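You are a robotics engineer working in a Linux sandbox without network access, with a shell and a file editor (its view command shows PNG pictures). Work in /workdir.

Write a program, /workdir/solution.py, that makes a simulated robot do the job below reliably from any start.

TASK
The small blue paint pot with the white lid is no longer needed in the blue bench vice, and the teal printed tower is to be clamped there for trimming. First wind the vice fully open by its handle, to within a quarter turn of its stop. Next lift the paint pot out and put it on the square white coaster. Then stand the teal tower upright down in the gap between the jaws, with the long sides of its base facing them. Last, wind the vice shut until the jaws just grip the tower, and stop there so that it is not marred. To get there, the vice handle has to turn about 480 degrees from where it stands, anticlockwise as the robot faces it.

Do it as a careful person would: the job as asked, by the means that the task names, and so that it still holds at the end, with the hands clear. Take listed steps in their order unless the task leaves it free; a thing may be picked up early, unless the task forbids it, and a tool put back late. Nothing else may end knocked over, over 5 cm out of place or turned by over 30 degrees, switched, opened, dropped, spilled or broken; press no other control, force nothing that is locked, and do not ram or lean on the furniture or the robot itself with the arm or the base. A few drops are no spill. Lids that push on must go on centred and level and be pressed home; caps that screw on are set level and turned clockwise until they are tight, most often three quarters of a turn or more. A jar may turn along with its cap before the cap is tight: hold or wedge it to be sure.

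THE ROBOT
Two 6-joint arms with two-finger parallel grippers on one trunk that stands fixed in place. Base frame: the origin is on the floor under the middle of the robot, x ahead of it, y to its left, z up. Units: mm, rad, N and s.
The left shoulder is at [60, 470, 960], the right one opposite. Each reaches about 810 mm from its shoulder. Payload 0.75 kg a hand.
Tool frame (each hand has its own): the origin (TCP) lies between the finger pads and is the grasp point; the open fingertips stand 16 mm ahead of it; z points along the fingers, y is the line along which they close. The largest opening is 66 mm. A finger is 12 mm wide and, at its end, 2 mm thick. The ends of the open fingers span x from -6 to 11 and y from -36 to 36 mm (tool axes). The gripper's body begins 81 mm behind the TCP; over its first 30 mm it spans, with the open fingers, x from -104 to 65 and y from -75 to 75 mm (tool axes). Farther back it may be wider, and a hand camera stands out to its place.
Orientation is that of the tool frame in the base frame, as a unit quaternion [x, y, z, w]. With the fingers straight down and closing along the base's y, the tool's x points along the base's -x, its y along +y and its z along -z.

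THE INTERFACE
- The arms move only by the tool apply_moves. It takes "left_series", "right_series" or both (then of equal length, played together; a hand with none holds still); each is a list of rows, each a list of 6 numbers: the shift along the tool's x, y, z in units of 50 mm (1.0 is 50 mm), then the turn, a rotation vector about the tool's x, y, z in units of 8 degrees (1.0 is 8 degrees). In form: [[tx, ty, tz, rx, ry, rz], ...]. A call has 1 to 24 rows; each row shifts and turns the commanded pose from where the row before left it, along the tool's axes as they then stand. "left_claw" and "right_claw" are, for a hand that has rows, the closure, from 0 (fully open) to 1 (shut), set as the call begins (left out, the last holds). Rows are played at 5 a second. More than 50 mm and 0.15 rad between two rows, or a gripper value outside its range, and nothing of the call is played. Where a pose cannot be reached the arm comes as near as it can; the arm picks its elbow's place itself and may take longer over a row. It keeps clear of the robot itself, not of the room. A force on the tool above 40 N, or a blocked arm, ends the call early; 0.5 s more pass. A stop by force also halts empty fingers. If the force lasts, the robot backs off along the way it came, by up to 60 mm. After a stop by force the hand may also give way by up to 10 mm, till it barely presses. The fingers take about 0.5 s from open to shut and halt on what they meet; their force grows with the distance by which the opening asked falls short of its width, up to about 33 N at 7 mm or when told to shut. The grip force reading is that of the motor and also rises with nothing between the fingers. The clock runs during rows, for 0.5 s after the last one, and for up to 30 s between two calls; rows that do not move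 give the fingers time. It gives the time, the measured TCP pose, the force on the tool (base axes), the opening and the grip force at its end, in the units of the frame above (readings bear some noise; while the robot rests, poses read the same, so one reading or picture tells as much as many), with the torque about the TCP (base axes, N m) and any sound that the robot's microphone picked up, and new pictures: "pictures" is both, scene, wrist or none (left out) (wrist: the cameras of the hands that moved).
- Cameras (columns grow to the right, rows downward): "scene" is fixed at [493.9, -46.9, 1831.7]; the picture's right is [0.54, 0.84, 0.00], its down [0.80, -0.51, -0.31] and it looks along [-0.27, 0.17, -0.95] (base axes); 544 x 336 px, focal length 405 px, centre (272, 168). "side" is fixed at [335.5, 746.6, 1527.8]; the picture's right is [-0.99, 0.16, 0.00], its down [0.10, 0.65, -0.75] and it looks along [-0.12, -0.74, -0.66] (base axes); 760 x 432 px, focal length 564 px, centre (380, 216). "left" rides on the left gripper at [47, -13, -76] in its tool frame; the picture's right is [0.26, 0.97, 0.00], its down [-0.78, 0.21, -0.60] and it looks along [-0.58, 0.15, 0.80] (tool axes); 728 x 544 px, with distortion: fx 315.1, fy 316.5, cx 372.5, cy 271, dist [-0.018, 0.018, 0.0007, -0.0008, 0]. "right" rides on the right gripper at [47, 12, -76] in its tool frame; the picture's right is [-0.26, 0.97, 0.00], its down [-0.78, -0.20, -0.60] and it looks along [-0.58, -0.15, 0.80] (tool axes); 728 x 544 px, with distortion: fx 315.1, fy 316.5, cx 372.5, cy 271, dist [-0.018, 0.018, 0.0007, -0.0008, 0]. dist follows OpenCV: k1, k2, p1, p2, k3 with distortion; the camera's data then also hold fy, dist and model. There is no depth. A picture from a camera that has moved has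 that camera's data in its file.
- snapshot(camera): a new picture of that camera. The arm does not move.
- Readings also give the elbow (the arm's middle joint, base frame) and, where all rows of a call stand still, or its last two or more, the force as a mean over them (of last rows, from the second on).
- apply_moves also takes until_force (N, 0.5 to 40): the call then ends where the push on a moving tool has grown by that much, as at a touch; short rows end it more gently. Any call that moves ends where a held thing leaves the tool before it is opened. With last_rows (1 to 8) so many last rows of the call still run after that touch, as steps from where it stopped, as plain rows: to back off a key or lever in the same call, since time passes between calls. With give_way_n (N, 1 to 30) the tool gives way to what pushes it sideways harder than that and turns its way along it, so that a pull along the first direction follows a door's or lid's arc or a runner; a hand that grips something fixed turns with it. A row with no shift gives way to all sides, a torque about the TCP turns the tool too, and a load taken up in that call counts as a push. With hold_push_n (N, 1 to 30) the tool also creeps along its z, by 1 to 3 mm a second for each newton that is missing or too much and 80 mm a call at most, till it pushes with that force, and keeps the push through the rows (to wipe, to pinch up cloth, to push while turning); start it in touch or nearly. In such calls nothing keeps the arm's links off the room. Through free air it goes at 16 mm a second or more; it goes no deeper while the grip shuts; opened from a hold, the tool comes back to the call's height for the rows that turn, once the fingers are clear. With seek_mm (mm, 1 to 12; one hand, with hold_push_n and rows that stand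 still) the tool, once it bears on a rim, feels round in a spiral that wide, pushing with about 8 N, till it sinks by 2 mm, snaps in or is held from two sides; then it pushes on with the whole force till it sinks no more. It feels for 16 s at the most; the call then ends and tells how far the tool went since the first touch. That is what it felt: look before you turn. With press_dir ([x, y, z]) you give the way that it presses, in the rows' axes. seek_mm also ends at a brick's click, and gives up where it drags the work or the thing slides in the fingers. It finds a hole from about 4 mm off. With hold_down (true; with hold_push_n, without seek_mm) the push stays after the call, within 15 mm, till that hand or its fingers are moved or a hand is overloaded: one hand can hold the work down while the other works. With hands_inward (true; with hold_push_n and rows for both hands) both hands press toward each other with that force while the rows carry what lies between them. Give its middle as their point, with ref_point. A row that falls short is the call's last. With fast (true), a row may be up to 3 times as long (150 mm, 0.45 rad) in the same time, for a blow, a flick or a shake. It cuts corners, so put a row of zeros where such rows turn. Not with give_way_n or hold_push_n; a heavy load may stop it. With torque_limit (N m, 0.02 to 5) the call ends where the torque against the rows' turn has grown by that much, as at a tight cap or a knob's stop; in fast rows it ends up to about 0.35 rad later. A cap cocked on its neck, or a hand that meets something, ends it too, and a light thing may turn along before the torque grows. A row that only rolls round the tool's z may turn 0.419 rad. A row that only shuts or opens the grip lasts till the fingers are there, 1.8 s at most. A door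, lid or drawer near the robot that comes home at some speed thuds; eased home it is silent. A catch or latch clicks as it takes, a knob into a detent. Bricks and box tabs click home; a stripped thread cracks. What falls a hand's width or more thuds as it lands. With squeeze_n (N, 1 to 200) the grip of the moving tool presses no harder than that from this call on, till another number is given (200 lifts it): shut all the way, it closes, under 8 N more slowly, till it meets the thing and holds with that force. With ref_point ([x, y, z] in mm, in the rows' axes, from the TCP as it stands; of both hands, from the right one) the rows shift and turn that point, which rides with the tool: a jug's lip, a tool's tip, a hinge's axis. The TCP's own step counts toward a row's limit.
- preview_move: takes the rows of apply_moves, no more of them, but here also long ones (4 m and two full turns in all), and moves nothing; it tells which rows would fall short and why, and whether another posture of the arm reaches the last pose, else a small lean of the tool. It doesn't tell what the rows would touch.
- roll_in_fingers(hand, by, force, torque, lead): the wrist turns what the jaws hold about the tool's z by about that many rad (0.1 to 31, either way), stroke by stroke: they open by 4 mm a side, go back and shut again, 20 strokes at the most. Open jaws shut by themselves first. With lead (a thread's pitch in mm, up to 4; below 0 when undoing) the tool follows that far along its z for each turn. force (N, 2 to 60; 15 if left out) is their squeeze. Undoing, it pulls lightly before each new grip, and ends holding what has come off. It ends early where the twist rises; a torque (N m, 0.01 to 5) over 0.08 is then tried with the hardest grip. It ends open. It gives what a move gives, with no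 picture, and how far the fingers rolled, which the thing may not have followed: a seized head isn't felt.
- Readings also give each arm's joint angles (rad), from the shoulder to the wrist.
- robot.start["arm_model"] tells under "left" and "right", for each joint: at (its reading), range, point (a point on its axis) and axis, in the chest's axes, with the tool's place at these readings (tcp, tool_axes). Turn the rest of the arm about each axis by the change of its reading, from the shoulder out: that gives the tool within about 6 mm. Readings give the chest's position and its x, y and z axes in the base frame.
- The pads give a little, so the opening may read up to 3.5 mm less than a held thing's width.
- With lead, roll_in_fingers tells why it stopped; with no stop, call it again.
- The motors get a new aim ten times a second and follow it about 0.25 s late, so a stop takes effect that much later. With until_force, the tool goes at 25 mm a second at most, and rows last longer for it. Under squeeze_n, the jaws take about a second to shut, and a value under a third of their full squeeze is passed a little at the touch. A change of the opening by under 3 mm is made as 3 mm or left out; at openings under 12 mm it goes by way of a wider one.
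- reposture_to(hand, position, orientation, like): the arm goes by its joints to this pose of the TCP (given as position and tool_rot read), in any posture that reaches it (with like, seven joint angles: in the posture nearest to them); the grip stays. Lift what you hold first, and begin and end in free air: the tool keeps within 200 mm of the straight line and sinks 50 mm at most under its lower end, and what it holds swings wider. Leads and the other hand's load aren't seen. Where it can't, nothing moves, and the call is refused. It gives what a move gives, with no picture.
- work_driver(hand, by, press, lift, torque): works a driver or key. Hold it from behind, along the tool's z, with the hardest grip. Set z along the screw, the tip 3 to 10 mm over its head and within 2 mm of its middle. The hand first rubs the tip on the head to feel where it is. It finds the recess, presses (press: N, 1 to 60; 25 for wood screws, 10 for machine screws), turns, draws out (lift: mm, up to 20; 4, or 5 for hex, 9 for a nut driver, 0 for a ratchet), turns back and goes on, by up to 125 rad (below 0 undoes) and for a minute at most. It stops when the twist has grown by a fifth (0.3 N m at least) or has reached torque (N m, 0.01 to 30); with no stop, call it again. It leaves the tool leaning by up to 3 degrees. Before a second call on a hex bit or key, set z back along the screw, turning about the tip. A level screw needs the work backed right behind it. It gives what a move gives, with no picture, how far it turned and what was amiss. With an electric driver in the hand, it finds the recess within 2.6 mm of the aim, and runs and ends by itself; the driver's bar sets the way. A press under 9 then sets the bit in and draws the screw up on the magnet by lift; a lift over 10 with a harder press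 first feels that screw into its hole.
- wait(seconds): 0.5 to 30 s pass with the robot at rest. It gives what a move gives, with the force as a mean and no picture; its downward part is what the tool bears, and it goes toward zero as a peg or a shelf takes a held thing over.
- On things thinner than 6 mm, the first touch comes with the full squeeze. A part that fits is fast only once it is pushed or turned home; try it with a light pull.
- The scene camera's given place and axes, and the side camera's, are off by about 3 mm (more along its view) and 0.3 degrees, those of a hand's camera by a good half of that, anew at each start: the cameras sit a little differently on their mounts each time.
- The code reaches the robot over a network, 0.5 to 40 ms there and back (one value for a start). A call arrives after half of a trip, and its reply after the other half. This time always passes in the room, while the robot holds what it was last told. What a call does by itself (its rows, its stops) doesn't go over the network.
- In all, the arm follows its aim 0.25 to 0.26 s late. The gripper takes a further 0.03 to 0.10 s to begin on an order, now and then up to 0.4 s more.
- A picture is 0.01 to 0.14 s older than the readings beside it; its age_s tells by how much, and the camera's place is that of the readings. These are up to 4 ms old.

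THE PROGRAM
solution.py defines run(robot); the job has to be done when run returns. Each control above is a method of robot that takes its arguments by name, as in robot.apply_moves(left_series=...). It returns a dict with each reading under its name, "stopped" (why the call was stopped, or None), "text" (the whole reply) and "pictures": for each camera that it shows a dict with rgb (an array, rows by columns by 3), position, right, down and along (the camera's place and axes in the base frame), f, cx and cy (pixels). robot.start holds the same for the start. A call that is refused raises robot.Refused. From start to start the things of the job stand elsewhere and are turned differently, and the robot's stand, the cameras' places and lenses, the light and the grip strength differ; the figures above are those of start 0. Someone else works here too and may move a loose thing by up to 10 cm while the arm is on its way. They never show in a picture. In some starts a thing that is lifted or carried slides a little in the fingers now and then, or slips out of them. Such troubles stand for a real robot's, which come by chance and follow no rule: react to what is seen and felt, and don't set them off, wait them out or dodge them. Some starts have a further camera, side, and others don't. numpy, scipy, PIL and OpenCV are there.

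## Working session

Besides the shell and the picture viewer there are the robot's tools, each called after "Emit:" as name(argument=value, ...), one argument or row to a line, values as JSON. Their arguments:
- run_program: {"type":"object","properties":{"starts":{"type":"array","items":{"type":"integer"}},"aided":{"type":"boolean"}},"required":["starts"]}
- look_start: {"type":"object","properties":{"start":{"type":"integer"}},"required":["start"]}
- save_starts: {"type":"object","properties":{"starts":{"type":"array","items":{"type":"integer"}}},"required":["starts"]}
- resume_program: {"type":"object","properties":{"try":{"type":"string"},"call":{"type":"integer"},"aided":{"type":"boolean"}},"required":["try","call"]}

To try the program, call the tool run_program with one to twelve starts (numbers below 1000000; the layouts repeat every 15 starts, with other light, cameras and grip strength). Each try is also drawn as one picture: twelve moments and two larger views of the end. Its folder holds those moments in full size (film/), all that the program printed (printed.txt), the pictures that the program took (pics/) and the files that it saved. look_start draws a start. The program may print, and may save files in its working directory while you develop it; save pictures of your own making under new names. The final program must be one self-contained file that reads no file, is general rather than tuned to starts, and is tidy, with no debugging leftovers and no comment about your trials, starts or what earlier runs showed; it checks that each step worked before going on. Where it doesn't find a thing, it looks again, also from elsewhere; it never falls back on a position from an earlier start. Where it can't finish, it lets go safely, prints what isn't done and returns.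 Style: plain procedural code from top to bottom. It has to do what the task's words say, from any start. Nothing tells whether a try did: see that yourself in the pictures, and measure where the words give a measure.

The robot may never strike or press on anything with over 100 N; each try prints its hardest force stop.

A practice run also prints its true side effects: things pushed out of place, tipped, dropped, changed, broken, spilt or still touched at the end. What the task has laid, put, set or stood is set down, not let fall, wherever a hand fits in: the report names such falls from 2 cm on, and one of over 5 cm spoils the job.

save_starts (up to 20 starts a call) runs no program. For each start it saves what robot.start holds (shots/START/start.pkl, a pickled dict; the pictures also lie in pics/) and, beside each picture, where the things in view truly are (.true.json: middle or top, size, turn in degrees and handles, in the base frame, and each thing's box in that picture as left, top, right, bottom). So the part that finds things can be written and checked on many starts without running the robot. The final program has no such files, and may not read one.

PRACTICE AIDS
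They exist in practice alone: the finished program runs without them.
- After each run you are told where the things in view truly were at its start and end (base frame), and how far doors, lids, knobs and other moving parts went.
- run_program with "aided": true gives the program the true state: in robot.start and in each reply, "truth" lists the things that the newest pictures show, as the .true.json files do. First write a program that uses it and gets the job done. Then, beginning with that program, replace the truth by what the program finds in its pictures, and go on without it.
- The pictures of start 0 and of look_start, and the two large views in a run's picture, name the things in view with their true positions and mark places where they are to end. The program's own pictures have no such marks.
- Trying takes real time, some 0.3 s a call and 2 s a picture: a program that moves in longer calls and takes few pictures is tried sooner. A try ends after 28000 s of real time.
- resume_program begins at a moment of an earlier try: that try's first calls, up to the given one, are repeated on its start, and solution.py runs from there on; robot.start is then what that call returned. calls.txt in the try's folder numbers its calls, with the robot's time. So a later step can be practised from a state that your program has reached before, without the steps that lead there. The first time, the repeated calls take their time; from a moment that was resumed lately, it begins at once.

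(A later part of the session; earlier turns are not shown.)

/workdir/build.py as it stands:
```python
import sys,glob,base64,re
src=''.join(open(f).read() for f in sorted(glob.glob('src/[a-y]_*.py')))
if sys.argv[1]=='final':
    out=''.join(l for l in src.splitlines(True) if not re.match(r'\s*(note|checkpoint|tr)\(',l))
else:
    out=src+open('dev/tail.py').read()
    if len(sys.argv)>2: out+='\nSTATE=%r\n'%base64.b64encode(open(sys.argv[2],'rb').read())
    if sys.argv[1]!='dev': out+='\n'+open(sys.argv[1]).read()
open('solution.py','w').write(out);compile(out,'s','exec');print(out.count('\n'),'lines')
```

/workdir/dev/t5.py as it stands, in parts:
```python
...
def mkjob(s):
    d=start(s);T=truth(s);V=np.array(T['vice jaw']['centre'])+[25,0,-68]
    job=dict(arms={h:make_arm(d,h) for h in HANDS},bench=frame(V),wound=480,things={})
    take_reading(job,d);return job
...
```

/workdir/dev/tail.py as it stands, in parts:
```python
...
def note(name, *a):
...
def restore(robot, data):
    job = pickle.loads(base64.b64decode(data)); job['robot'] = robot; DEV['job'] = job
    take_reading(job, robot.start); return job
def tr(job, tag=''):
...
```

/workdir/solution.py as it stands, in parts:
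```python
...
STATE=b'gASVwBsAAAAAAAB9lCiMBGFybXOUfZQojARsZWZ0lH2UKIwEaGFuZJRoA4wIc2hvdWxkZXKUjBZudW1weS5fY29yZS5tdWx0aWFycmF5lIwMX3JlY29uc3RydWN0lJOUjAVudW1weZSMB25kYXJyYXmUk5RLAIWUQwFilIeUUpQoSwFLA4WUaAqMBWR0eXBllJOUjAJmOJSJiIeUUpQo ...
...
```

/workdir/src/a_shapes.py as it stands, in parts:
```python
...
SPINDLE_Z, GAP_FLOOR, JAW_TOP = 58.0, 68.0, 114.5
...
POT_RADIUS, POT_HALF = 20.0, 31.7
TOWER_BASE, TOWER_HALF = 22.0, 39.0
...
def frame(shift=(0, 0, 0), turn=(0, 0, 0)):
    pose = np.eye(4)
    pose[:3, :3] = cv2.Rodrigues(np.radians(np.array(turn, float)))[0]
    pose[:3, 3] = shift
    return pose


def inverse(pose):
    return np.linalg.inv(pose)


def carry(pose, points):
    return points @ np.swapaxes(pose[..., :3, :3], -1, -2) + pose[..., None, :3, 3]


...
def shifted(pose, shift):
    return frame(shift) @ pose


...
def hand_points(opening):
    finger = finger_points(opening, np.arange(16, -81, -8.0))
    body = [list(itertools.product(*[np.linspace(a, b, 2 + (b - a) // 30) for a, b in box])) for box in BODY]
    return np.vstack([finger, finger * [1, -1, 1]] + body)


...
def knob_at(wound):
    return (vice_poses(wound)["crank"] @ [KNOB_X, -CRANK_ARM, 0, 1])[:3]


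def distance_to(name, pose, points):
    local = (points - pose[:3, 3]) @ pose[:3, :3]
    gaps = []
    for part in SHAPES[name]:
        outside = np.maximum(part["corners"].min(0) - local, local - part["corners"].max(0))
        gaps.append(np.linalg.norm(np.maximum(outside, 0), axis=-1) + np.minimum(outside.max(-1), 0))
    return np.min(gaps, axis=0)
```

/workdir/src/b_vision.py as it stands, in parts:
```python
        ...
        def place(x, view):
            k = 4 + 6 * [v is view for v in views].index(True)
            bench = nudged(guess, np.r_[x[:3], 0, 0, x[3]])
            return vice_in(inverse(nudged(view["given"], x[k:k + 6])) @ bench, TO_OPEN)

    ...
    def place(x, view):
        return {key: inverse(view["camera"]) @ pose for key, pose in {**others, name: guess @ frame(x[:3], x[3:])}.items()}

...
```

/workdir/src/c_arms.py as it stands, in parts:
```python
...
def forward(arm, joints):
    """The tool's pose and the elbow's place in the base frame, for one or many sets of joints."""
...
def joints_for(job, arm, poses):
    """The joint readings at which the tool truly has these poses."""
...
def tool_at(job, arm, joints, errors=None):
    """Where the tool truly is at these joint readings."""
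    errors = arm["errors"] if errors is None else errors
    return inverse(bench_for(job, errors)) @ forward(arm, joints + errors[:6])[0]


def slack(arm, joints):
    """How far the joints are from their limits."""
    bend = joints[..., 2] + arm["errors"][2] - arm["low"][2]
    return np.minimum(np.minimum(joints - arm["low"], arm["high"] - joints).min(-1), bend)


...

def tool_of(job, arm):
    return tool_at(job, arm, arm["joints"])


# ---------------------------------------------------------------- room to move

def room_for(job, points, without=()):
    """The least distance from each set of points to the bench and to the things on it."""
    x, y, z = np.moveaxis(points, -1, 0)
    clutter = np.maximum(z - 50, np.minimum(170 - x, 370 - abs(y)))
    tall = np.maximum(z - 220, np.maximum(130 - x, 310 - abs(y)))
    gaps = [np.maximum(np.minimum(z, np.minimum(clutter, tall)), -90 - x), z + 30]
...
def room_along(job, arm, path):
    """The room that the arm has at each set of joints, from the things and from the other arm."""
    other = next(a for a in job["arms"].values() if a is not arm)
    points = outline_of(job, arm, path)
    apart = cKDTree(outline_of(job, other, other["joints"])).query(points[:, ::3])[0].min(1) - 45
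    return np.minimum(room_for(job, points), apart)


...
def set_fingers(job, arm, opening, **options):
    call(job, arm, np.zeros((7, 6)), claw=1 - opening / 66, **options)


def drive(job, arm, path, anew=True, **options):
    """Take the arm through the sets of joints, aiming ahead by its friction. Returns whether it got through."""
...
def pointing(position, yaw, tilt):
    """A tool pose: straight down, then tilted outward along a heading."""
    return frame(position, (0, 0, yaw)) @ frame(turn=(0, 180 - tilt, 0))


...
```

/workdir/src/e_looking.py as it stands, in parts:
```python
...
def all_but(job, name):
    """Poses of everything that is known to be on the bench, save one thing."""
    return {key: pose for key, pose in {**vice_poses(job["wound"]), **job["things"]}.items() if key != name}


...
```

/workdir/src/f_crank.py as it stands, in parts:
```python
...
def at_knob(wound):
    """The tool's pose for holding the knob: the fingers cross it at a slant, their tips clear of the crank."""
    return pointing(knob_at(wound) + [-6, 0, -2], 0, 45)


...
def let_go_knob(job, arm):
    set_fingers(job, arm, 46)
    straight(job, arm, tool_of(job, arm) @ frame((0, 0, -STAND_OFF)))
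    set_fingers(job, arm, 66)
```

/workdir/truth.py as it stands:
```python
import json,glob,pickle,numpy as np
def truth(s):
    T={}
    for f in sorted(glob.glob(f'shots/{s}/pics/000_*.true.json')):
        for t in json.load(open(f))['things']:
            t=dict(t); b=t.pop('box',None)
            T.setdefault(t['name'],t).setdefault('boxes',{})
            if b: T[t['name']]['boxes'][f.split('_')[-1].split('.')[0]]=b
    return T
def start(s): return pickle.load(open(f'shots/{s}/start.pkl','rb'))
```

View /workdir/v/a.png

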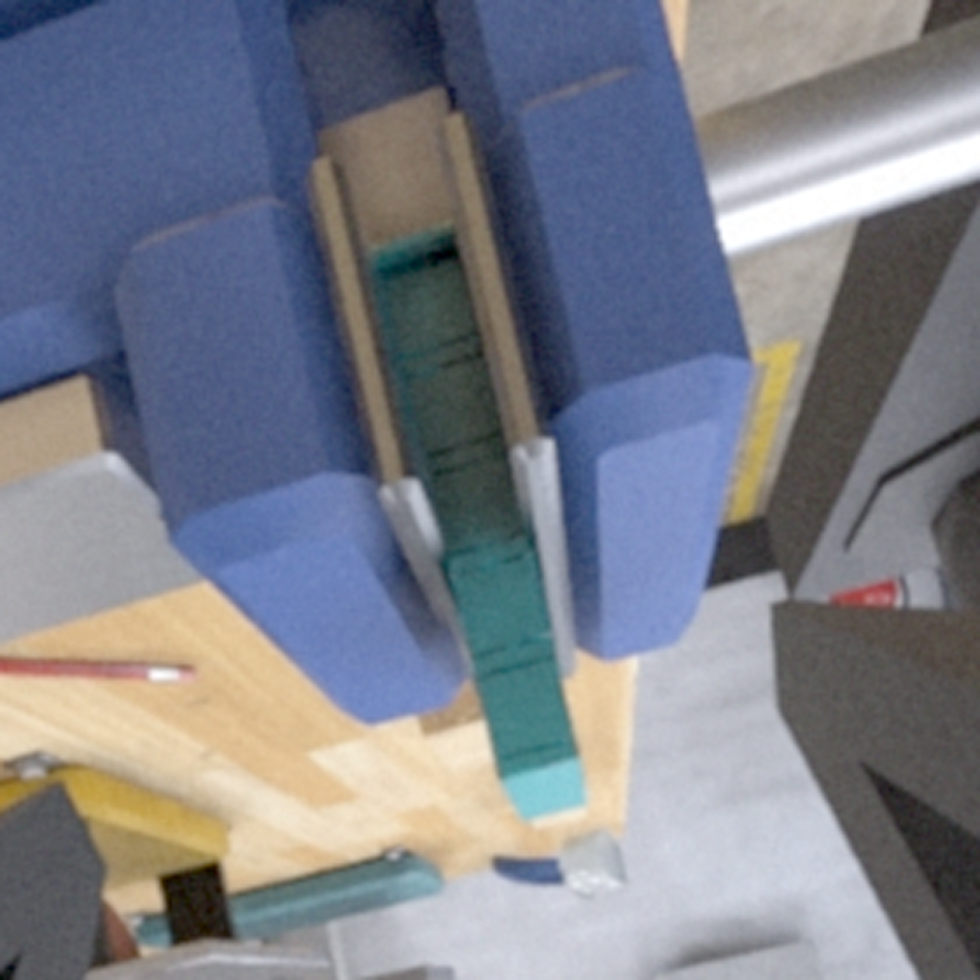

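```bash
cd /workdir && cat > dev/x6.py <<'EOF'
def T(job):
    t={x['name'].split()[-1]:x for x in job['reply']['truth']};return t
def run(robot):
    job=restore(robot,STATE);L,R=job['arms']['left'],job['arms']['right']
    def pose(w,ry=63,lead=5,d=1):
        p=at_knob(w);p[1,3]*=ry/60
        p[2,3]=max(p[2,3]+1-lead*max(0,d*np.cos(np.radians(w-35*d))),-1);return p
    def go(ws,quiet=False):
        ok=drive(job,L,joints_for(job,L,np.array([pose(j) for j in ws])),anew=False);w=ws[-1]
        t=T(job);now=t['handle']['now'];r=job['reply']
        note('t',w,'now %.1f lag %.1f'%(now,w-now),'hk',tool_of(job,L)[:3,3]-knob_at(now),L['opening'],r['left_finger_force'],r['left_force'])
        return ok
    go(list(range(1450,1601,10)))
    for sq in (3,2,1.2):
        note('squeeze',sq);set_fingers(job,L,0,squeeze_n=sq)
        for w in list(range(1610,1681,10))+list(range(1684,1740,4)):
            if not go([w]) or L['opening']>24:break
        set_fingers(job,L,0,squeeze_n=6);go([w-6]);go([w-12]);go(list(range(1690,1589,-10)));go([1600])
    set_fingers(job,L,0,squeeze_n=200)
    go(list(range(1610,1701,10)))
    for rep in range(3):
        for w in range(1706,1760,4):
            if not go([w]):break
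        L['goal']=L['joints'];L['aim']=forward(L,L['joints'])[0]
    job['wound']=1709;let_go_knob(job,L);tr(job)
EOF
python3 build.py dev/x6.py runs/011_start11/w1440.pkl
```

```text
1163 lines
```

Emit:
resume_program(
  try="011_start11",
  call=178,
  aided=true,
)

```text
start 11: the program ran to its end; ended at 357 s after 91 calls; force stops 1, the hardest at 40 N; side effects: none; picture: runs/013_start11/film.png
truly, at the start (base frame, mm): vice handle middle [218.0, 77.0, 907.0], turned to 480.0 degrees (shut 0.0, open 2400.0); settled paint pot middle [340.0, 75.0, 994.0], turned -179.0 degrees; blank coaster middle [380.0, 260.0, 863.0], turned -180.0 degrees; stringy test tower middle [380.0, -140.0, 899.0], turned -90.0 degrees; bench vice jaw gap top [325.0, 70.0, 928.0], turned -90.0 degrees; vice jaw middle [319.0, 70.0, 928.0], slid to 8.0 (shut 0.0, open 40.0); tarnished brass gear middle [350.0, -330.0, 867.0], turned -180.0 degrees; polishing tumbler power switch middle [498.0, -285.0, 910.0], turned to -0.0 degrees (shut 0.0, open 44.0); extrusion offcut middle [550.0, 0.0, 870.0], turned -180.0 degrees; wall hook middle [559.0, -130.0, 868.0], turned -106.0 degrees; pencil middle [540.0, 290.0, 864.0], turned -50.0 degrees; polishing tumbler timer dial middle [505.0, -338.0, 911.0], turned to 0.0 degrees (shut 0.0, open 120.0); rough wood offcut middle [380.0, 500.0, 877.0], turned -180.0 degrees
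truly, at the end (base frame, mm): vice handle middle [238.0, 77.0, 929.0], turned to 1679.5 degrees (shut 0.0, open 2400.0); settled paint pot middle [383.0, 260.0, 897.0], turned -163.0 degrees; blank coaster middle [380.0, 260.0, 863.0], turned -180.0 degrees; stringy test tower middle [339.0, 68.0, 967.0], turned -90.0 degrees; bench vice jaw gap top [325.0, 70.0, 928.0], turned -90.0 degrees; vice jaw middle [339.0, 70.0, 928.0], slid to 28.0 (shut 0.0, open 40.0); extrusion offcut middle [550.0, 0.0, 870.0], turned -180.0 degrees; wall hook middle [559.0, -130.0, 868.0], turned -106.0 degrees; polishing tumbler power switch middle [498.0, -285.0, 910.0], turned to -0.0 degrees (shut 0.0, open 44.0); tarnished brass gear middle [350.0, -330.0, 867.0], turned -180.0 degrees; polishing tumbler timer dial middle [505.0, -338.0, 911.0], turned to 0.0 degrees (shut 0.0, open 120.0); drill bench third drawer middle [442.0, -283.0, 746.0], slid to 0.0 (shut 0.0, open 340.0); pencil middle [540.0, 290.0, 864.0], turned -50.0 degrees; printed bracket middle [700.0, -120.0, 885.0], turned -143.0 degrees; spring clamp middle [706.0, 169.0, 873.0], turned -160.0 degrees
truly, parts that move: vice handle turns from 0 (shut) to 2400 (open) degrees: 480 at the start, 480 to 1705.8 on the way, 1679.5 at the end; vice jaw slides from 0 (shut) to 40 (open) mm: 8 at the start, 8 to 28.4 on the way, 28 at the end; polishing tumbler power switch turns from 0 (shut) to 44 (open) degrees: -0 at the start, -0 to -0 on the way, -0 at the end; polishing tumbler timer dial turns from 0 (shut) to 120 (open) degrees: 0 at the start, 0 to 0 on the way, 0 at the end; drill bench third drawer slides from 0 (shut) to 340 (open) mm: 0 at the start, 0 to 0 on the way, 0 at the end; drill bench second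 drawer slides from 0 (shut) to 340 (open) mm: 0 at the start, 0 to 0 on the way, 0 at the end
```

```bash
cd /workdir && cut -c1-130 runs/013_start11/log.txt
```

```text
 266.0 t 1600 now 1607.3 lag -7.3 hk [-5.3 -0.4 -9.6] 14.3 5.7 [-0.3, -17.8, -9.4]
 266.0 squeeze 3
 268.6 t 1610 now 1618.6 lag -8.6 hk [ -5.6  -1.  -10.8] 13.9 3.4 [2.1, -22.7, -8.3]
 270.0 t 1620 now 1631.5 lag -11.5 hk [ -5.1   1.2 -13.3] 16.7 4.7 [2.3, -8.3, -14.8]
 270.7 t 1630 now 1638.3 lag -8.3 hk [ -5.7   1.5 -13.5] 18.0 5.0 [3.1, -12.3, -17.0]
 271.4 t 1640 now 1643.3 lag -3.3 hk [ -6.1   2.3 -10.4] 19.6 4.3 [2.3, -8.3, -16.8]
 272.2 t 1650 now 1649.4 lag 0.6 hk [-5.7  0.8 -3.8] 18.9 3.1 [0.0, -5.9, -12.8]
 272.9 t 1660 now 1655.9 lag 4.1 hk [-6.  -0.1 -1.1] 18.7 1.7 [0.9, 2.6, -11.9]
 274.2 t 1670 now 1664.7 lag 5.3 hk [-5.3 -0.9  3.9] 17.8 2.6 [-1.2, 15.9, 0.0]
 274.9 t 1680 now 1674.1 lag 5.9 hk [-4.9 -1.4  4.4] 18.0 3.7 [-2.7, 17.8, -1.3]
 275.6 t 1684 now 1678.3 lag 5.7 hk [-4.6 -1.2  4.1] 17.8 3.4 [-0.8, 18.7, -1.0]
 276.4 t 1688 now 1683.2 lag 4.8 hk [-4.4 -0.8  3.4] 17.8 3.5 [-1.1, 18.2, -1.0]
 277.1 t 1692 now 1687.9 lag 4.1 hk [-4.  -0.7  3. ] 17.8 3.2 [-0.2, 18.3, 1.2]
 277.8 t 1696 now 1691.7 lag 4.3 hk [-4.3 -0.9  2.3] 18.0 3.0 [0.1, 18.4, 1.0]
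 278.6 t 1700 now 1696.0 lag 4.0 hk [-4.3 -1.3  2.1] 17.8 3.8 [0.2, 19.0, 0.6]
 279.3 t 1704 now 1699.4 lag 4.6 hk [-4.3 -1.   1.3] 17.8 3.3 [-1.3, 20.2, -2.0]
 280.0 t 1708 now 1703.0 lag 5.0 hk [-4.1 -1.4  1.8] 18.0 3.2 [-1.5, 22.5, 0.9]
 281.3 t 1712 now 1704.8 lag 7.2 hk [-4.1 -2.5  2.1] 20.2 4.8 [-2.9, 22.7, 2.9]
 282.5 t 1716 now 1705.7 lag 10.3 hk [-4.1 -5.4  2. ] 26.4 5.1 [-3.2, 26.2, 2.2]
 286.3 STOP left stopped in row 1 (left hand): the held thing left the tool; the commanded pose is now the measured one | clock: 2
 286.3 t 1710 now 1705.8 lag 4.2 hk [-3.6 -1.1 -4.5] 15.4 4.0 [-1.4, 1.0, -0.2]
 287.6 t 1704 now 1701.6 lag 2.4 hk [-2.8 -1.1 -7.9] 14.3 5.1 [-0.6, -13.0, 0.9]
 290.5 t 1590 now 1594.6 lag -4.6 hk [-3.9 -0.5 -7.6] 14.3 4.9 [-0.8, 10.0, 3.9]
 291.3 t 1600 now 1604.2 lag -4.2 hk [-3.4 -0.6 -9.4] 14.3 4.9 [2.4, -21.5, -5.9]
 291.3 squeeze 2
 294.5 t 1610 now 1614.0 lag -4.0 hk [ -3.8   1.9 -10.6] 19.6 4.0 [3.0, -21.4, -7.5]
 295.2 t 1620 now 1623.2 lag -3.2 hk [ -3.6   3.6 -12.2] 21.8 2.5 [1.5, -3.4, -13.6]
 295.9 t 1630 now 1632.0 lag -2.0 hk [ -3.8   3.6 -12.5] 22.0 2.7 [3.4, -5.8, -12.8]
 296.7 t 1640 now 1637.3 lag 2.7 hk [-4.7  3.1 -9.7] 21.8 2.2 [1.5, -3.7, -13.5]
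 298.1 STOP left stopped in row 1 (left hand): the held thing left the tool; the commanded pose is now the measured one | clock: 2
 298.1 t 1650 now 1644.7 lag 5.3 hk [-4.4  0.8 -5. ] 18.5 1.6 [0.2, 0.2, 0.2]
 300.7 t 1644 now 1635.9 lag 8.1 hk [-4.5 -0.8 -4.4] 15.2 5.6 [1.0, -9.6, 7.5]
 301.5 t 1638 now 1627.0 lag 11.0 hk [-4.7 -0.6 -3.9] 15.4 5.8 [1.4, -8.9, 7.3]
 302.6 STOP left stopped in row 4 (left hand): the force on the tool passed its limit at 40 N (the readings are from after the sto
 302.6 t 1590 now 1661.2 lag -71.2 hk [ -4.1   1.3 -13. ] 15.8 2.7 [1.6, -11.9, -0.3]
 303.3 t 1600 now 1653.5 lag -53.5 hk [-4.6  0.9 -9.2] 15.6 8.1 [6.9, -33.9, -16.0]
 303.3 squeeze 1.2
 306.7 t 1610 now 1655.7 lag -45.7 hk [-6.5 10.3 -0.6] 38.5 3.7 [0.9, -19.6, -13.4]
 309.9 t 1604 now 1653.7 lag -49.7 hk [-5.9  7.  -0.6] 31.9 4.7 [-0.4, -10.8, -1.5]
 310.8 t 1598 now 1652.8 lag -54.8 hk [-5.7  4.3 -1. ] 26.4 2.5 [-2.0, 7.3, -1.2]
 314.1 t 1590 now 1678.8 lag -88.8 hk [ -4.3  24.2 -14.4] 0.0 10.7 [-8.1, 24.9, 17.7]
 314.8 t 1600 now 1679.5 lag -79.5 hk [ -3.4  29.  -17.4] 0.0 10.8 [0.1, -13.0, -0.8]
 319.3 t 1700 now 1679.5 lag 20.5 hk [  0.2 -26.4  58.8] 0.0 11.1 [0.5, 17.1, -4.7]
 320.0 t 1706 now 1679.5 lag 26.5 hk [  0.6 -33.3  58.9] 0.0 11.4 [0.8, 17.2, -4.8]
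 320.7 t 1710 now 1679.5 lag 30.5 hk [  1.7 -37.5  58.6] 0.0 10.8 [-0.5, 17.5, -5.0]
 321.5 t 1714 now 1679.5 lag 34.5 hk [  2.  -42.6  58.5] 0.0 11.5 [-0.2, 18.2, -4.9]
 322.2 t 1718 now 1679.5 lag 38.5 hk [  2.2 -47.2  57.6] 0.0 10.6 [-1.3, 17.2, -5.1]
 322.9 t 1722 now 1679.5 lag 42.5 hk [  2.5 -51.4  56.8] 0.0 11.3 [-0.7, 17.8, -5.5]
 323.7 t 1726 now 1679.5 lag 46.5 hk [  2.7 -55.5  55.6] 0.0 11.0 [-0.8, 19.0, -5.0]
 324.4 t 1730 now 1679.5 lag 50.5 hk [  2.9 -59.1  55. ] 0.0 11.1 [-1.3, 17.6, -4.0]
 325.1 t 1734 now 1679.5 lag 54.5 hk [  2.8 -62.4  52.6] 0.0 11.3 [-0.6, 19.8, -4.6]
 325.9 t 1738 now 1679.5 lag 58.5 hk [  3.8 -65.9  48.6] 0.0 11.1 [-0.7, 19.2, -4.7]
 326.6 t 1742 now 1679.5 lag 62.5 hk [  4.  -69.   46.6] 0.0 11.0 [-0.6, 18.3, -3.5]
 327.4 t 1746 now 1679.5 lag 66.5 hk [  3.3 -73.5  43.9] 0.0 10.8 [-0.5, 19.4, -4.4]
 328.1 t 1750 now 1679.5 lag 70.5 hk [  4.3 -77.4  40.8] 0.0 10.8 [-1.8, 18.5, -3.1]
 328.8 t 1754 now 1679.5 lag 74.5 hk [  4.4 -80.2  36.6] 0.0 11.1 [-1.9, 18.7, -2.9]
 329.6 t 1758 now 1679.5 lag 78.5 hk [  5.2 -83.1  33.6] 0.0 10.7 [-1.6, 19.5, -3.1]
 330.5 t 1706 now 1679.5 lag 26.5 hk [ -2.2 -29.2  -0.3] 0.0 11.2 [0.7, -16.6, -0.8]
 331.2 t 1710 now 1679.5 lag 30.5 hk [ -2.7 -32.6   4.2] 0.0 11.9 [0.8, 16.9, -2.5]
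 332.0 t 1714 now 1679.5 lag 34.5 hk [ -2.8 -37.6   3.7] 0.0 11.9 [0.6, 16.0, -2.0]
 332.7 t 1718 now 1679.5 lag 38.5 hk [ -3.4 -42.1   3.3] 0.0 11.4 [0.7, 16.6, -1.5]
 333.4 t 1722 now 1679.5 lag 42.5 hk [ -4.  -46.4   3.4] 0.0 11.4 [0.0, 16.6, -2.2]
 334.2 t 1726 now 1679.5 lag 46.5 hk [ -4.1 -50.4   0.6] 0.0 10.6 [0.7, 17.5, -3.1]
 334.9 t 1730 now 1679.5 lag 50.5 hk [ -4.  -54.9   0.4] 0.0 10.4 [1.3, 16.8, -2.1]
 335.6 t 1734 now 1679.5 lag 54.5 hk [ -4.7 -58.5  -1.6] 0.0 11.2 [0.2, 16.9, -2.1]
 336.4 t 1738 now 1679.5 lag 58.5 hk [ -4.6 -63.5  -3.7] 0.0 10.5 [0.6, 17.2, -2.1]
 337.1 t 1742 now 1679.5 lag 62.5 hk [ -4.5 -67.5  -5.3] 0.0 11.3 [0.4, 17.9, -1.5]
 337.9 t 1746 now 1679.5 lag 66.5 hk [ -4.3 -70.   -7.5] 0.0 11.1 [0.1, 18.0, -1.8]
 338.6 t 1750 now 1679.5 lag 70.5 hk [ -4.4 -75.5 -10.1] 0.0 11.1 [-0.3, 16.4, -1.1]
 339.3 t 1754 now 1679.5 lag 74.5 hk [ -4.7 -78.8 -12.9] 0.0 11.3 [-0.1, 17.5, -0.4]
 340.1 t 1758 now 1679.5 lag 78.5 hk [ -4.6 -82.3 -17.2] 0.0 11.3 [-0.2, 17.1, -1.2]
 341.0 t 1706 now 1679.5 lag 26.5 hk [ -3.  -28.    0.6] 0.0 11.2 [0.1, -17.1, -1.1]
 341.7 t 1710 now 1679.5 lag 30.5 hk [ -4.  -31.4   3.9] 0.0 11.5 [0.7, 15.8, -2.5]
 342.5 t 1714 now 1679.5 lag 34.5 hk [ -4.  -36.6   4. ] 0.0 11.0 [1.2, 16.4, -2.0]
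 343.2 t 1718 now 1679.5 lag 38.5 hk [ -4.7 -41.    3.8] 0.0 10.8 [1.3, 16.6, -2.2]
 343.9 t 1722 now 1679.5 lag 42.5 hk [ -4.5 -45.4   3.1] 0.0 10.9 [1.1, 16.9, -2.0]
 344.7 t 1726 now 1679.5 lag 46.5 hk [ -4.6 -49.3   2.6] 0.0 11.2 [0.7, 16.4, -2.0]
 345.4 t 1730 now 1679.5 lag 50.5 hk [ -4.3 -53.6   1.7] 0.0 10.8 [0.2, 16.7, -1.7]
 346.1 t 1734 now 1679.5 lag 54.5 hk [ -4.2 -57.4  -1.6] 0.0 11.1 [0.7, 16.4, -1.4]
 346.9 t 1738 now 1679.5 lag 58.5 hk [ -4.5 -62.9  -1.8] 0.0 11.0 [0.1, 17.0, -1.9]
 347.6 t 1742 now 1679.5 lag 62.5 hk [ -4.4 -66.6  -4.9] 0.0 11.3 [0.7, 17.7, -1.6]
 348.4 t 1746 now 1679.5 lag 66.5 hk [ -4.3 -69.3  -7.6] 0.0 10.9 [0.4, 17.7, -1.3]
 349.1 t 1750 now 1679.5 lag 70.5 hk [ -4.2 -73.3  -9.6] 0.0 11.2 [-0.1, 16.7, -0.4]
 349.8 t 1754 now 1679.5 lag 74.5 hk [ -4.2 -77.  -12.9] 0.0 10.9 [-0.4, 17.4, -0.6]
 350.6 t 1758 now 1679.5 lag 78.5 hk [ -3.5 -81.  -16.1] 0.0 11.2 [0.0, 14.1, 1.2]
 357.0 TRUTH  handle 1679.50 | pot [383.0, 260.0, 897.0] tilt 0 yaw -163.0 | coaster [380.0, 260.0, 863.0] tilt 0 yaw -180.0 | tow
```

```bash
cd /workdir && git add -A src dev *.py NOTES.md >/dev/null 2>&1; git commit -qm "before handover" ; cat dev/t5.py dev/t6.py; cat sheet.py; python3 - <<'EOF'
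import sys;sys.path.insert(0,'.')
exec(open('dev/t5.py').read().split('if __name__')[0]) if False else None
EOF
```

```text
exec(open('/workdir/dev/show.py').read())
def mkjob(s):
    d=start(s);T=truth(s);V=np.array(T['vice jaw']['centre'])+[25,0,-68]
    job=dict(arms={h:make_arm(d,h) for h in HANDS},bench=frame(V),wound=480,things={})
    take_reading(job,d);return job
if __name__=='__main__':
  for s in (0,3,5):
    job=mkjob(s)
    for h,a in job['arms'].items():
        print(s,h,a['lengths'],a['signs'],a['zeros'].round(2),a['low'],a['high'],a['joints'],difference(forward(a,a['joints'])[0],a['read']).round(2),joints_for(job,a,tool_of(job,a))-a['joints'])
        side=np.sign(a['shoulder'][1]);print(joints_for(job,a,inverse(job['bench'])@pointing(a['shoulder'] + [190, -70 * side, 210], -20 * side, 20)))
  for run,s in(('006_start0',0),('006_start5',5)):
    job=mkjob(s);E=[]
    for t,r in pickle.load(open(f'runs/{run}/log.pkl','rb')):
        if 'clock' in r:
            take_reading(job,r)
            for h,a in job['arms'].items():E.append(difference(forward(a,a['joints'])[0],a['read']))
    print(np.mean(E,0).round(2),np.std(E,0).round(2),np.abs(E).max(0).round(2))
__name__='x'
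exec(open('/workdir/dev/t5.py').read())
def desc(job,arm,t):
    return '%s p%s z%s x%s q%s room %.0f'%(arm['hand'],t[:3,3].round(),t[:3,2],t[:3,0],joints_for(job,arm,t).round(),room_for(job,carry(t,hand_points(66)),[name]))
for s in map(int,sys.argv[2:]):
    job=mkjob(s);job['wound']=15
    job['things']=dict(pot=frame((-6.5,5,133.5),(0,71,0)),tower=frame((34,-210,39)),coaster=frame((34,190,6)))
    for name in('pot','tower'):
      for k in range(2):
        t0=time.time()
        c,arm,g,p=best_move(job,name,job['things'][name],*goal_places(job,name));two=c>12
        if two:
            print('   direct',c);c,arm,g,p=best_move(job,name,job['things'][name],*resting_places(job,name))
        if arm is None: print(s,job['bench'][:2,3],name,'none');break
        print(s,job['bench'][:2,3],name,'%.1f'%c,arm['hand'],'h %.0f beta %.0f'%(g[2,3],np.degrees(np.arctan2(-g[2,0],-g[2,2]))),'%.1fs'%(time.time()-t0),p[:3,2])
        if sys.argv[1]==name:print('    ',desc(job,arm,job['things'][name]@g),'\n    ',desc(job,arm,p@g))
        job['things'][name]=p
        if not two:break
import sys,glob,cv2,numpy as np
d=sys.argv[1];fs=sorted(glob.glob(f'runs/{d}*/n*.jpg'))
if len(sys.argv)>2:
    keep=set()
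    for a in sys.argv[2:]:
        lo,_,hi=a.partition('-');keep|=set(range(int(lo),int(hi or lo)+1))
    fs=[f for f in fs if int(f[-7:-4]) in keep]
ims=[cv2.imread(f) for f in fs];c=min(len(ims),6)
while len(ims)%c: ims.append(ims[0]*0)
cv2.imwrite('v/m.png',np.vstack([np.hstack(ims[i:i+c]) for i in range(0,len(ims),c)]))bash: git: command not found
```

```bash
cd /workdir && mkdir -p bak && cp -r src bak/src_ctx2 && cat > src/d_plans.py <<'EOF'


# ---------------------------------------------------------------- choosing grips and places

STAND_OFF = 70.0        # the hand comes in along its fingers from this far back
LIFT = 62.0             # a thing is lifted and lowered straight over this height
HANDOVER_COST = 7.0


def grips_on(name):
    """Tool poses in a thing's own frame, and what each costs over the best kind of grip."""
    if name == "pot":
        ways = itertools.product((-10, 2, 24), range(0, 360, 15), range(-130, 131, 10))
        grips = [(pointing((0, 0, height), yaw, tilt) @ frame((0, 0, -3)),
                  (height > 10) * 2 + (tilt < 0) * 2 + (height > 10 and abs(tilt) > 90) * 10)
                 for height, yaw, tilt in ways if abs(tilt) >= 30 or height > 10]
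    else:
        ways = itertools.product((TOWER_HALF - 10, -15), range(0, 360, 90), range(-130, 131, 5))
        grips = [(pointing((0, 0, height), yaw, 0) @ frame((10 * np.sign(tilt) * (yaw % 180 > 0), 0, 0), (0, -tilt, 0)),
                  (yaw % 180 > 0) + (tilt < 0) * 3 + abs(tilt - 35) / 20)
                 for height, yaw, tilt in ways if abs(tilt) >= (60 if height < 0 else 30 * (yaw % 180 > 0))]
    return [np.array(column, float) for column in zip(*grips)]


def ways_at(tools):
    """Each tool pose with those on the straight ways to and from it."""
    return np.stack([tools, tools @ frame((0, 0, -STAND_OFF / 2)), tools @ frame((0, 0, -STAND_OFF)),
                     shifted(tools, (0, 0, LIFT))], axis=1)


def reach_cost(job, arm, tools):
    costs = np.where(tools[:, 2, 2] < 0.35, 0, np.inf)
    tried = np.flatnonzero(costs == 0)
    if len(tried):
        tried = tried[slack(arm, joints_for(job, arm, tools[tried])) > 4]
    costs[:] = np.inf
    if len(tried):
        joints = joints_for(job, arm, ways_at(tools[tried]).reshape(-1, 4, 4)).reshape(len(tried), -1, 6)
        free = slack(arm, joints).min(1)
        costs[tried] = np.where((free > 4) & (np.ptp(joints, axis=1).max(1) < 50), np.maximum(0, 20 - free) / 3, np.inf)
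    return costs


def room_cost(job, tools, name, wanted=10):
    room = room_for(job, carry(ways_at(tools)[:, :3], hand_points(66)).reshape(len(tools), -1, 3), [name])
    return np.where(room > wanted / 5, 12 * np.maximum(0, 1 - room / wanted), np.inf) + np.maximum(0, tools[:, 2, 2] + 0.6) * 5


def cheapest(costs, further_cost):
    """The least of the costs and its index, with a further cost that is worked out only where it can matter."""
    best = (np.inf, None)
    for batch in np.array_split(np.argsort(costs), len(costs) // 60 + 1)[:30]:
        if len(batch) == 0 or costs[batch[0]] >= best[0]:
            break
        total = costs[batch] + further_cost(batch)
        if total.min() < best[0]:
            best = (total.min(), batch[total.argmin()])
    return best


def best_place(job, arm, name, grips, grip_costs, places):
    """The cheapest pair of a grip and a place for one arm: cost, grip and place."""
    g, p = [index.ravel() for index in np.meshgrid(np.arange(len(grips)), np.arange(len(places)))]
    tools = places[p] @ grips[g]
    cost, k = cheapest(grip_costs[g] + reach_cost(job, arm, tools), lambda batch: room_cost(job, tools[batch], name))
    return (cost, None, None) if k is None else (cost, grips[g[k]], places[p[k]])


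def hands_cost(grip, grips):
    """What it costs that an open hand comes to each of the grips while another one, at its grip, opens and leaves."""
    points = hand_points(66)
    ways = carry(ways_at(grips)[:, :3], points[points[:, 2] > -110]).reshape(len(grips), -1, 3)
    other = carry(ways_at(grip[None])[0, :3], np.vstack([points, hand_points(38)])).reshape(-1, 3)
    apart = cKDTree(other).query(ways, distance_upper_bound=30)[0].min(1)
    return np.where(apart > 10, np.maximum(0, 22 - apart) / 2, np.inf)


def best_handover(job, giver, name, grip, places):
    """How the other arm can take a thing over in the air and bring it to a place: cost, the thing's pose, its grip."""
    taker = other_arm(job, giver)
    grips, costs = grips_on(name)
    usable = np.flatnonzero((grips[:, :3, 2] @ grip[:3, 2] < 0.2) & (abs(grips[:, 2, 3] - grip[2, 3]) > 22))
    grips, costs = grips[usable], costs[usable]
    if len(grips) == 0:
        return np.inf, None, None
    costs += hands_cost(grip, grips)
    kinds = [tuple(row) for row in grips[:, 2].round(2)]
    for kind in set(kinds):
        alike = np.array([k == kind for k in kinds])
        costs[alike] += best_place(job, taker, name, grips[alike][:1], np.zeros(1), places)[0]
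    usable = np.argsort(costs)[:min(60, np.isfinite(costs).sum())]
    grips, costs = grips[usable], costs[usable]
    shoulder = (inverse(job["bench"]) @ np.r_[giver["shoulder"], 1])[:3]
    ways = itertools.product((-20, 30), range(-180, 181, 60), (110, 200), range(-40, 41, 20), range(40, 101, 20), range(-90, 91, 30))
    tools = np.array([pointing((x, y, z), heading_to(shoulder, (x, y)) + turn, tilt) @ frame(turn=(0, 0, roll))
                      for x, y, z, turn, tilt, roll in ways if z > 150 or abs(y) > 100])
    tool_costs = reach_cost(job, giver, tools) + (tools[:, 2, 3] > 150)
    tools, tool_costs = tools[tool_costs < 4], tool_costs[tool_costs < 4]
    g, t = [index.ravel() for index in np.meshgrid(np.arange(len(grips)), np.arange(len(tools)))]
    takes = tools[t] @ inverse(grip) @ grips[g]
    cost, k = cheapest(costs[g] + tool_costs[t] + reach_cost(job, taker, takes),
                       lambda batch: room_cost(job, takes[batch], name, 35) + room_cost(job, tools[t[batch]], name, 35))
    return (cost, None, None) if k is None else (cost + HANDOVER_COST, tools[t[k]] @ inverse(grip), grips[g[k]])


def best_pick(job, name, places):
    """The arm and the grip with which a thing is best brought to one of the places, and what that costs."""
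    grips, kinds = grips_on(name)
    tools = job["things"][name] @ grips
    options, givers = [(np.inf, None, None)], []
    for arm in job["arms"].values():
        costs = kinds + reach_cost(job, arm, tools)
        usable = np.isfinite(costs)
        if usable.any():
            costs[usable] += room_cost(job, tools[usable], name)
            usable = costs < costs.min() + 12
            cost, grip, _ = best_place(job, arm, name, grips[usable], costs[usable], places)
            options.append((cost, arm, grip))
            for end in (grips[:, 2, 3] < -5, grips[:, 2, 3] > 15):
                givers.append((costs[end].min(), arm, grips[end][costs[end].argmin()]))
    for cost, arm, grip in sorted(givers, key=lambda giver: giver[0]):
        if cost + HANDOVER_COST + 2 < min(option[0] for option in options):
            options.append((cost + best_handover(job, arm, name, grip, places)[0], arm, grip))
    return min(options, key=lambda option: option[0])


def spun(name, pose):
    """All the poses in which a thing looks as it does in this one."""
    return np.array([pose @ frame(turn=(0, 0, yaw)) for yaw in range(0, 360, 15 if name == "pot" else 180)])


def goal_places(job, name):
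    if name == "pot":
        return spun(name, frame(job["things"]["coaster"][:3, 3] + [0, 0, POT_HALF]))
    return spun(name, frame((-TOWER_BASE / 2 - 8, 0, GAP_FLOOR + TOWER_HALF)))


def resting_places(job, name):
    """Free spots on the bench, one on each side of the vice, where a thing can stand and wait for a new grip."""
    spots = np.array([(x, y, POT_HALF if name == "pot" else TOWER_HALF) for x in (30, 90) for y in range(-290, 291, 20)])
    free = np.min([distance_to(key, pose, spots * [1, 1, 0]) for key, pose in all_but(job, name).items()], axis=0)
    costs = np.maximum(0, 60 - free) + np.hypot(spots[:, 0], abs(spots[:, 1]) - 190) / 10
    return np.vstack([spun(name, frame(spots[np.argmin(costs + 1000 * (spots[:, 1] * side < 0))])) for side in (-1, 1)])
EOF
python3 - <<'EOF'
import re
s=open('src/c_arms.py').read()
s=s.replace('''def tool_of(job, arm):
    return tool_at(job, arm, arm["joints"])
''','''def tool_of(job, arm):
    return tool_at(job, arm, arm["joints"])


def other_arm(job, arm):
    return next(other for other in job["arms"].values() if other is not arm)


def heading_to(origin, target):
    return np.degrees(np.arctan2(target[1] - origin[1], target[0] - origin[0]))
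''')
s=s.replace('''    other = next(a for a in job["arms"].values() if a is not arm)
''','''    other = other_arm(job, arm)
''')
open('src/c_arms.py','w').write(s)
EOF
cat dev/show.py | head -8
cat > dev/t6.py <<'EOF'
__name__='x'
exec(open('/workdir/dev/t5.py').read())
def desc(job,arm,t):
    return '%s p%s z%s x%s q%s room %.0f'%(arm['hand'],t[:3,3].round(),t[:3,2].round(2),t[:3,0].round(2),joints_for(job,arm,t).round(),room_for(job,carry(t,hand_points(66)),[name]))
def gd(g): return 'h %.0f beta %.0f'%(g[2,3],np.degrees(np.arctan2(-g[2,0],-g[2,2])))
for s in map(int,sys.argv[2:]):
    job=mkjob(s);job['wound']=30
    job['things']=dict(pot=frame((-6.5,5,133.5),(0,71,0)),tower=frame((34,-210,39)),coaster=frame((34,190,6)))
    for name in('pot','tower'):
        t0=time.time();P=goal_places(job,name)
        c,arm,g=best_pick(job,name,P)
        if g is None: print(s,job['bench'][:2,3],name,'none');break
        d=best_place(job,arm,name,g[None],np.zeros(1),P)
        print(s,job['bench'][:2,3],name,'%.1f'%c,arm['hand'],gd(g),'%.1fs'%(time.time()-t0),'direct %.1f'%d[0])
        if sys.argv[1]==name:print('    ',desc(job,arm,job['things'][name]@g))
        if d[0]>HANDOVER_COST+2:
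            t0=time.time();c,m,g2=best_handover(job,arm,name,g,P);print('   handover %.1f %.1fs'%(c,time.time()-t0))
            if m is not None:
                o=other_arm(job,arm);d=best_place(job,o,name,g2[None],np.zeros(1),P)
                print('     ',desc(job,arm,m@g),'\n     ',desc(job,o,m@g2),gd(g2),'hands',hands_cost(g,g2[None]),'\n     ',desc(job,o,d[2]@g2))
        job['things'][name]=P[0]
EOF
python3 dev/t6.py pot 0 2 3 4 5 6 10 11 13 14
```

```text
import sys;sys.path+=['/workdir','/workdir/dev']
import glob
exec(''.join(open(f).read() for f in sorted(glob.glob('/workdir/src/[a-y]_*.py'))))
from truth import truth,start
import pickle,time
np.set_printoptions(precision=2,suppress=True,linewidth=220)
def draw(v,poses,names=None,size=500,box=None,text=''):
    e=visible_edges(v,poses,names or list(poses))
0 [394.  70.] pot 5.8 left h 25 beta 80 1.5s direct 2.1
     left p[ 16.   5. 144.] z[ 0.16  0.   -0.99] x[-0.99  0.   -0.16] q[-51. -47.  44.   7.  88. -51.] room 12
0 [394.  70.] tower 4.1 right h 29 beta 60 0.4s direct 2.4
2 [494. -80.] pot 11.3 right h -11 beta 110 4.0s direct inf
     right p[-18.   5. 133.] z[ 0.63  0.   -0.78] x[-0.78  0.   -0.63] q[ 54. -51.  60. -36.  60.  66.] room 10
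   handover 11.3 3.3s
      right p[-20.  -0. 200.] z[ 0.1   0.86 -0.5 ] x[ 0.83 -0.35 -0.43] q[  29.  -59.   71.   61.   53. -142.] room 45 
      left p[-46.  26. 208.] z[ 0.37 -0.73 -0.58] x[0.85 0.01 0.53] q[-50. -51.  54. -18.  35. 153.] room 60 h 27 beta 30 hands [0.7] 
      left p[ 34. 192.  64.] z[-0.   -0.5  -0.87] x[ 0.    0.87 -0.5 ] q[-29. -39.  49. -28.  67.  69.] room 33
2 [494. -80.] tower 0.0 right h 29 beta 35 0.3s direct 0.0
3 [444. -80.] pot 11.2 right h -11 beta 110 6.4s direct inf
     right p[-18.   5. 133.] z[ 0.63  0.   -0.78] x[-0.78  0.   -0.63] q[ 59. -56.  69. -38.  61.  73.] room 10
   handover 11.2 5.3s
      right p[-20. 120. 200.] z[-0.07  0.86 -0.5 ] x[-0.46 -0.47 -0.75] q[ 42. -47.  52.  57.  56. -44.] room 58 
      left p[ -6. 150. 219.] z[ 0.08 -0.73 -0.68] x[-0.97 -0.21  0.11] q[-35. -62.  66. -40.  58. -37.] room 47 h 27 beta 30 hands [0.7] 
      left p[ 34. 192.  64.] z[-0.   -0.5  -0.87] x[ 0.    0.87 -0.5 ] q[-32. -48.  65. -30.  59.  71.] room 33
3 [444. -80.] tower 0.1 right h 29 beta 35 0.3s direct 0.0
4 [494.  20.] pot 14.8 right h -12 beta 130 7.0s direct inf
     right p[-19.   5. 132.] z[ 0.86  0.   -0.52] x[-0.52  0.   -0.86] q[ 64. -34.  41. -59.  64.  82.] room 7
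   handover 10.5 6.0s
      right p[-20.   0. 200.] z[ 0.    0.87 -0.5 ] x[-0.5  -0.43 -0.75] q[ 37. -44.  46.  55.  57. -41.] room 54 
      left p[ -7.  35. 209.] z[ 0.19 -0.77 -0.61] x[-0.82 -0.46  0.33] q[-34. -56.  61. -44.  51. -54.] room 60 h 26 beta 40 hands [0.] 
      left p[ 34. 192.  64.] z[ 0.17 -0.62 -0.77] x[-0.2   0.74 -0.64] q[-17. -53.  78. -45.  50.  83.] room 39
4 [494.  20.] tower 2.2 right h 29 beta 60 0.3s direct 0.5
5 [344.  20.] pot 8.9 left h 25 beta 70 1.7s direct 1.3
     left p[ 16.   6. 144.] z[-0.03 -0.24 -0.97] x[-1.    0.09  0.01] q[-52. -49.  48. -10.  81. -47.] room 5
5 [344.  20.] tower 0.0 right h 29 beta 35 0.3s direct 0.0
6 [444.  70.] pot 11.8 left h 25 beta 80 1.4s direct 2.1
     left p[ 16.   6. 144.] z[ 0.15 -0.25 -0.96] x[-0.99  0.04 -0.16] q[-43. -48.  46.  -5.  75. -38.] room 4
6 [444.  70.] tower 9.1 right h 29 beta 65 0.5s direct 6.7
10 [394.  20.] pot 11.5 right h -11 beta 110 8.3s direct inf
     right p[-18.   5. 133.] z[ 0.63  0.   -0.78] x[-0.78  0.   -0.63] q[ 69. -41.  44. -37.  75.  75.] room 10
   handover 11.2 6.4s
      right p[-20. -60. 200.] z[-0.06  0.86 -0.5 ] x[ 0.53 -0.4  -0.75] q[  38.  -66.   81.   64.   53. -117.] room 55 
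      left p[-38. -32. 219.] z[ 0.02 -0.73 -0.68] x[ 0.99 -0.07  0.11] q[-49. -62.  65. -36.  53. 151.] room 67 h 27 beta 30 hands [0.7] 
      left p[ 34. 192.  64.] z[-0.   -0.5  -0.87] x[ 0.    0.87 -0.5 ] q[-23. -64.  91. -34.  55.  85.] room 33
10 [394.  20.] tower 0.2 right h 29 beta 40 0.3s direct 0.0
11 [344.  70.] pot 4.1 left h 25 beta 80 1.4s direct 2.1
     left p[ 16.   5. 144.] z[ 0.16  0.   -0.99] x[-0.99  0.   -0.16] q[-56. -54.  56.   7.  84. -56.] room 12
11 [344.  70.] tower 2.2 right h 29 beta 60 0.4s direct 0.5
13 [494. -30.] pot 11.0 right h -12 beta 120 4.2s direct inf
     right p[-18.   5. 132.] z[ 0.75  0.   -0.66] x[-0.66  0.   -0.75] q[ 59. -44.  53. -48.  61.  76.] room 10
   handover 10.6 3.5s
      right p[-20.   0. 200.] z[ 0.05  0.86 -0.5 ] x[-0.52 -0.4  -0.75] q[ 33. -52.  60.  59.  54. -48.] room 54 
      left p[ -5.  31. 214.] z[ 0.34 -0.73 -0.59] x[-0.91 -0.41 -0.03] q[-42. -53.  56. -30.  40. -50.] room 61 h 26 beta 50 hands [0.] 
      left p[ 34. 192.  64.] z[-0.   -0.77 -0.64] x[ 0.    0.64 -0.77] q[-18. -44.  68. -56.  61.  98.] room 20
13 [494. -30.] tower 0.2 right h 29 beta 40 0.3s direct 0.0
14 [444. -30.] pot 11.2 right h -11 beta 110 5.9s direct inf
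     right p[-18.   5. 133.] z[ 0.63  0.   -0.78] x[-0.78  0.   -0.63] q[ 62. -47.  54. -37.  67.  72.] room 10
   handover 11.2 4.5s
      right p[-20.  60. 200.] z[-0.06  0.86 -0.5 ] x[-0.47 -0.47 -0.75] q[ 41. -49.  55.  57.  55. -45.] room 54 
      left p[ -6.  90. 219.] z[ 0.08 -0.73 -0.68] x[-0.97 -0.2   0.11] q[-36. -61.  63. -40.  59. -38.] room 80 h 27 beta 30 hands [0.7] 
      left p[ 34. 192.  64.] z[-0.   -0.5  -0.87] x[ 0.    0.87 -0.5 ] q[-27. -52.  73. -31.  59.  77.] room 33
14 [444. -30.] tower 0.0 right h 29 beta 35 0.3s direct 0.0
```

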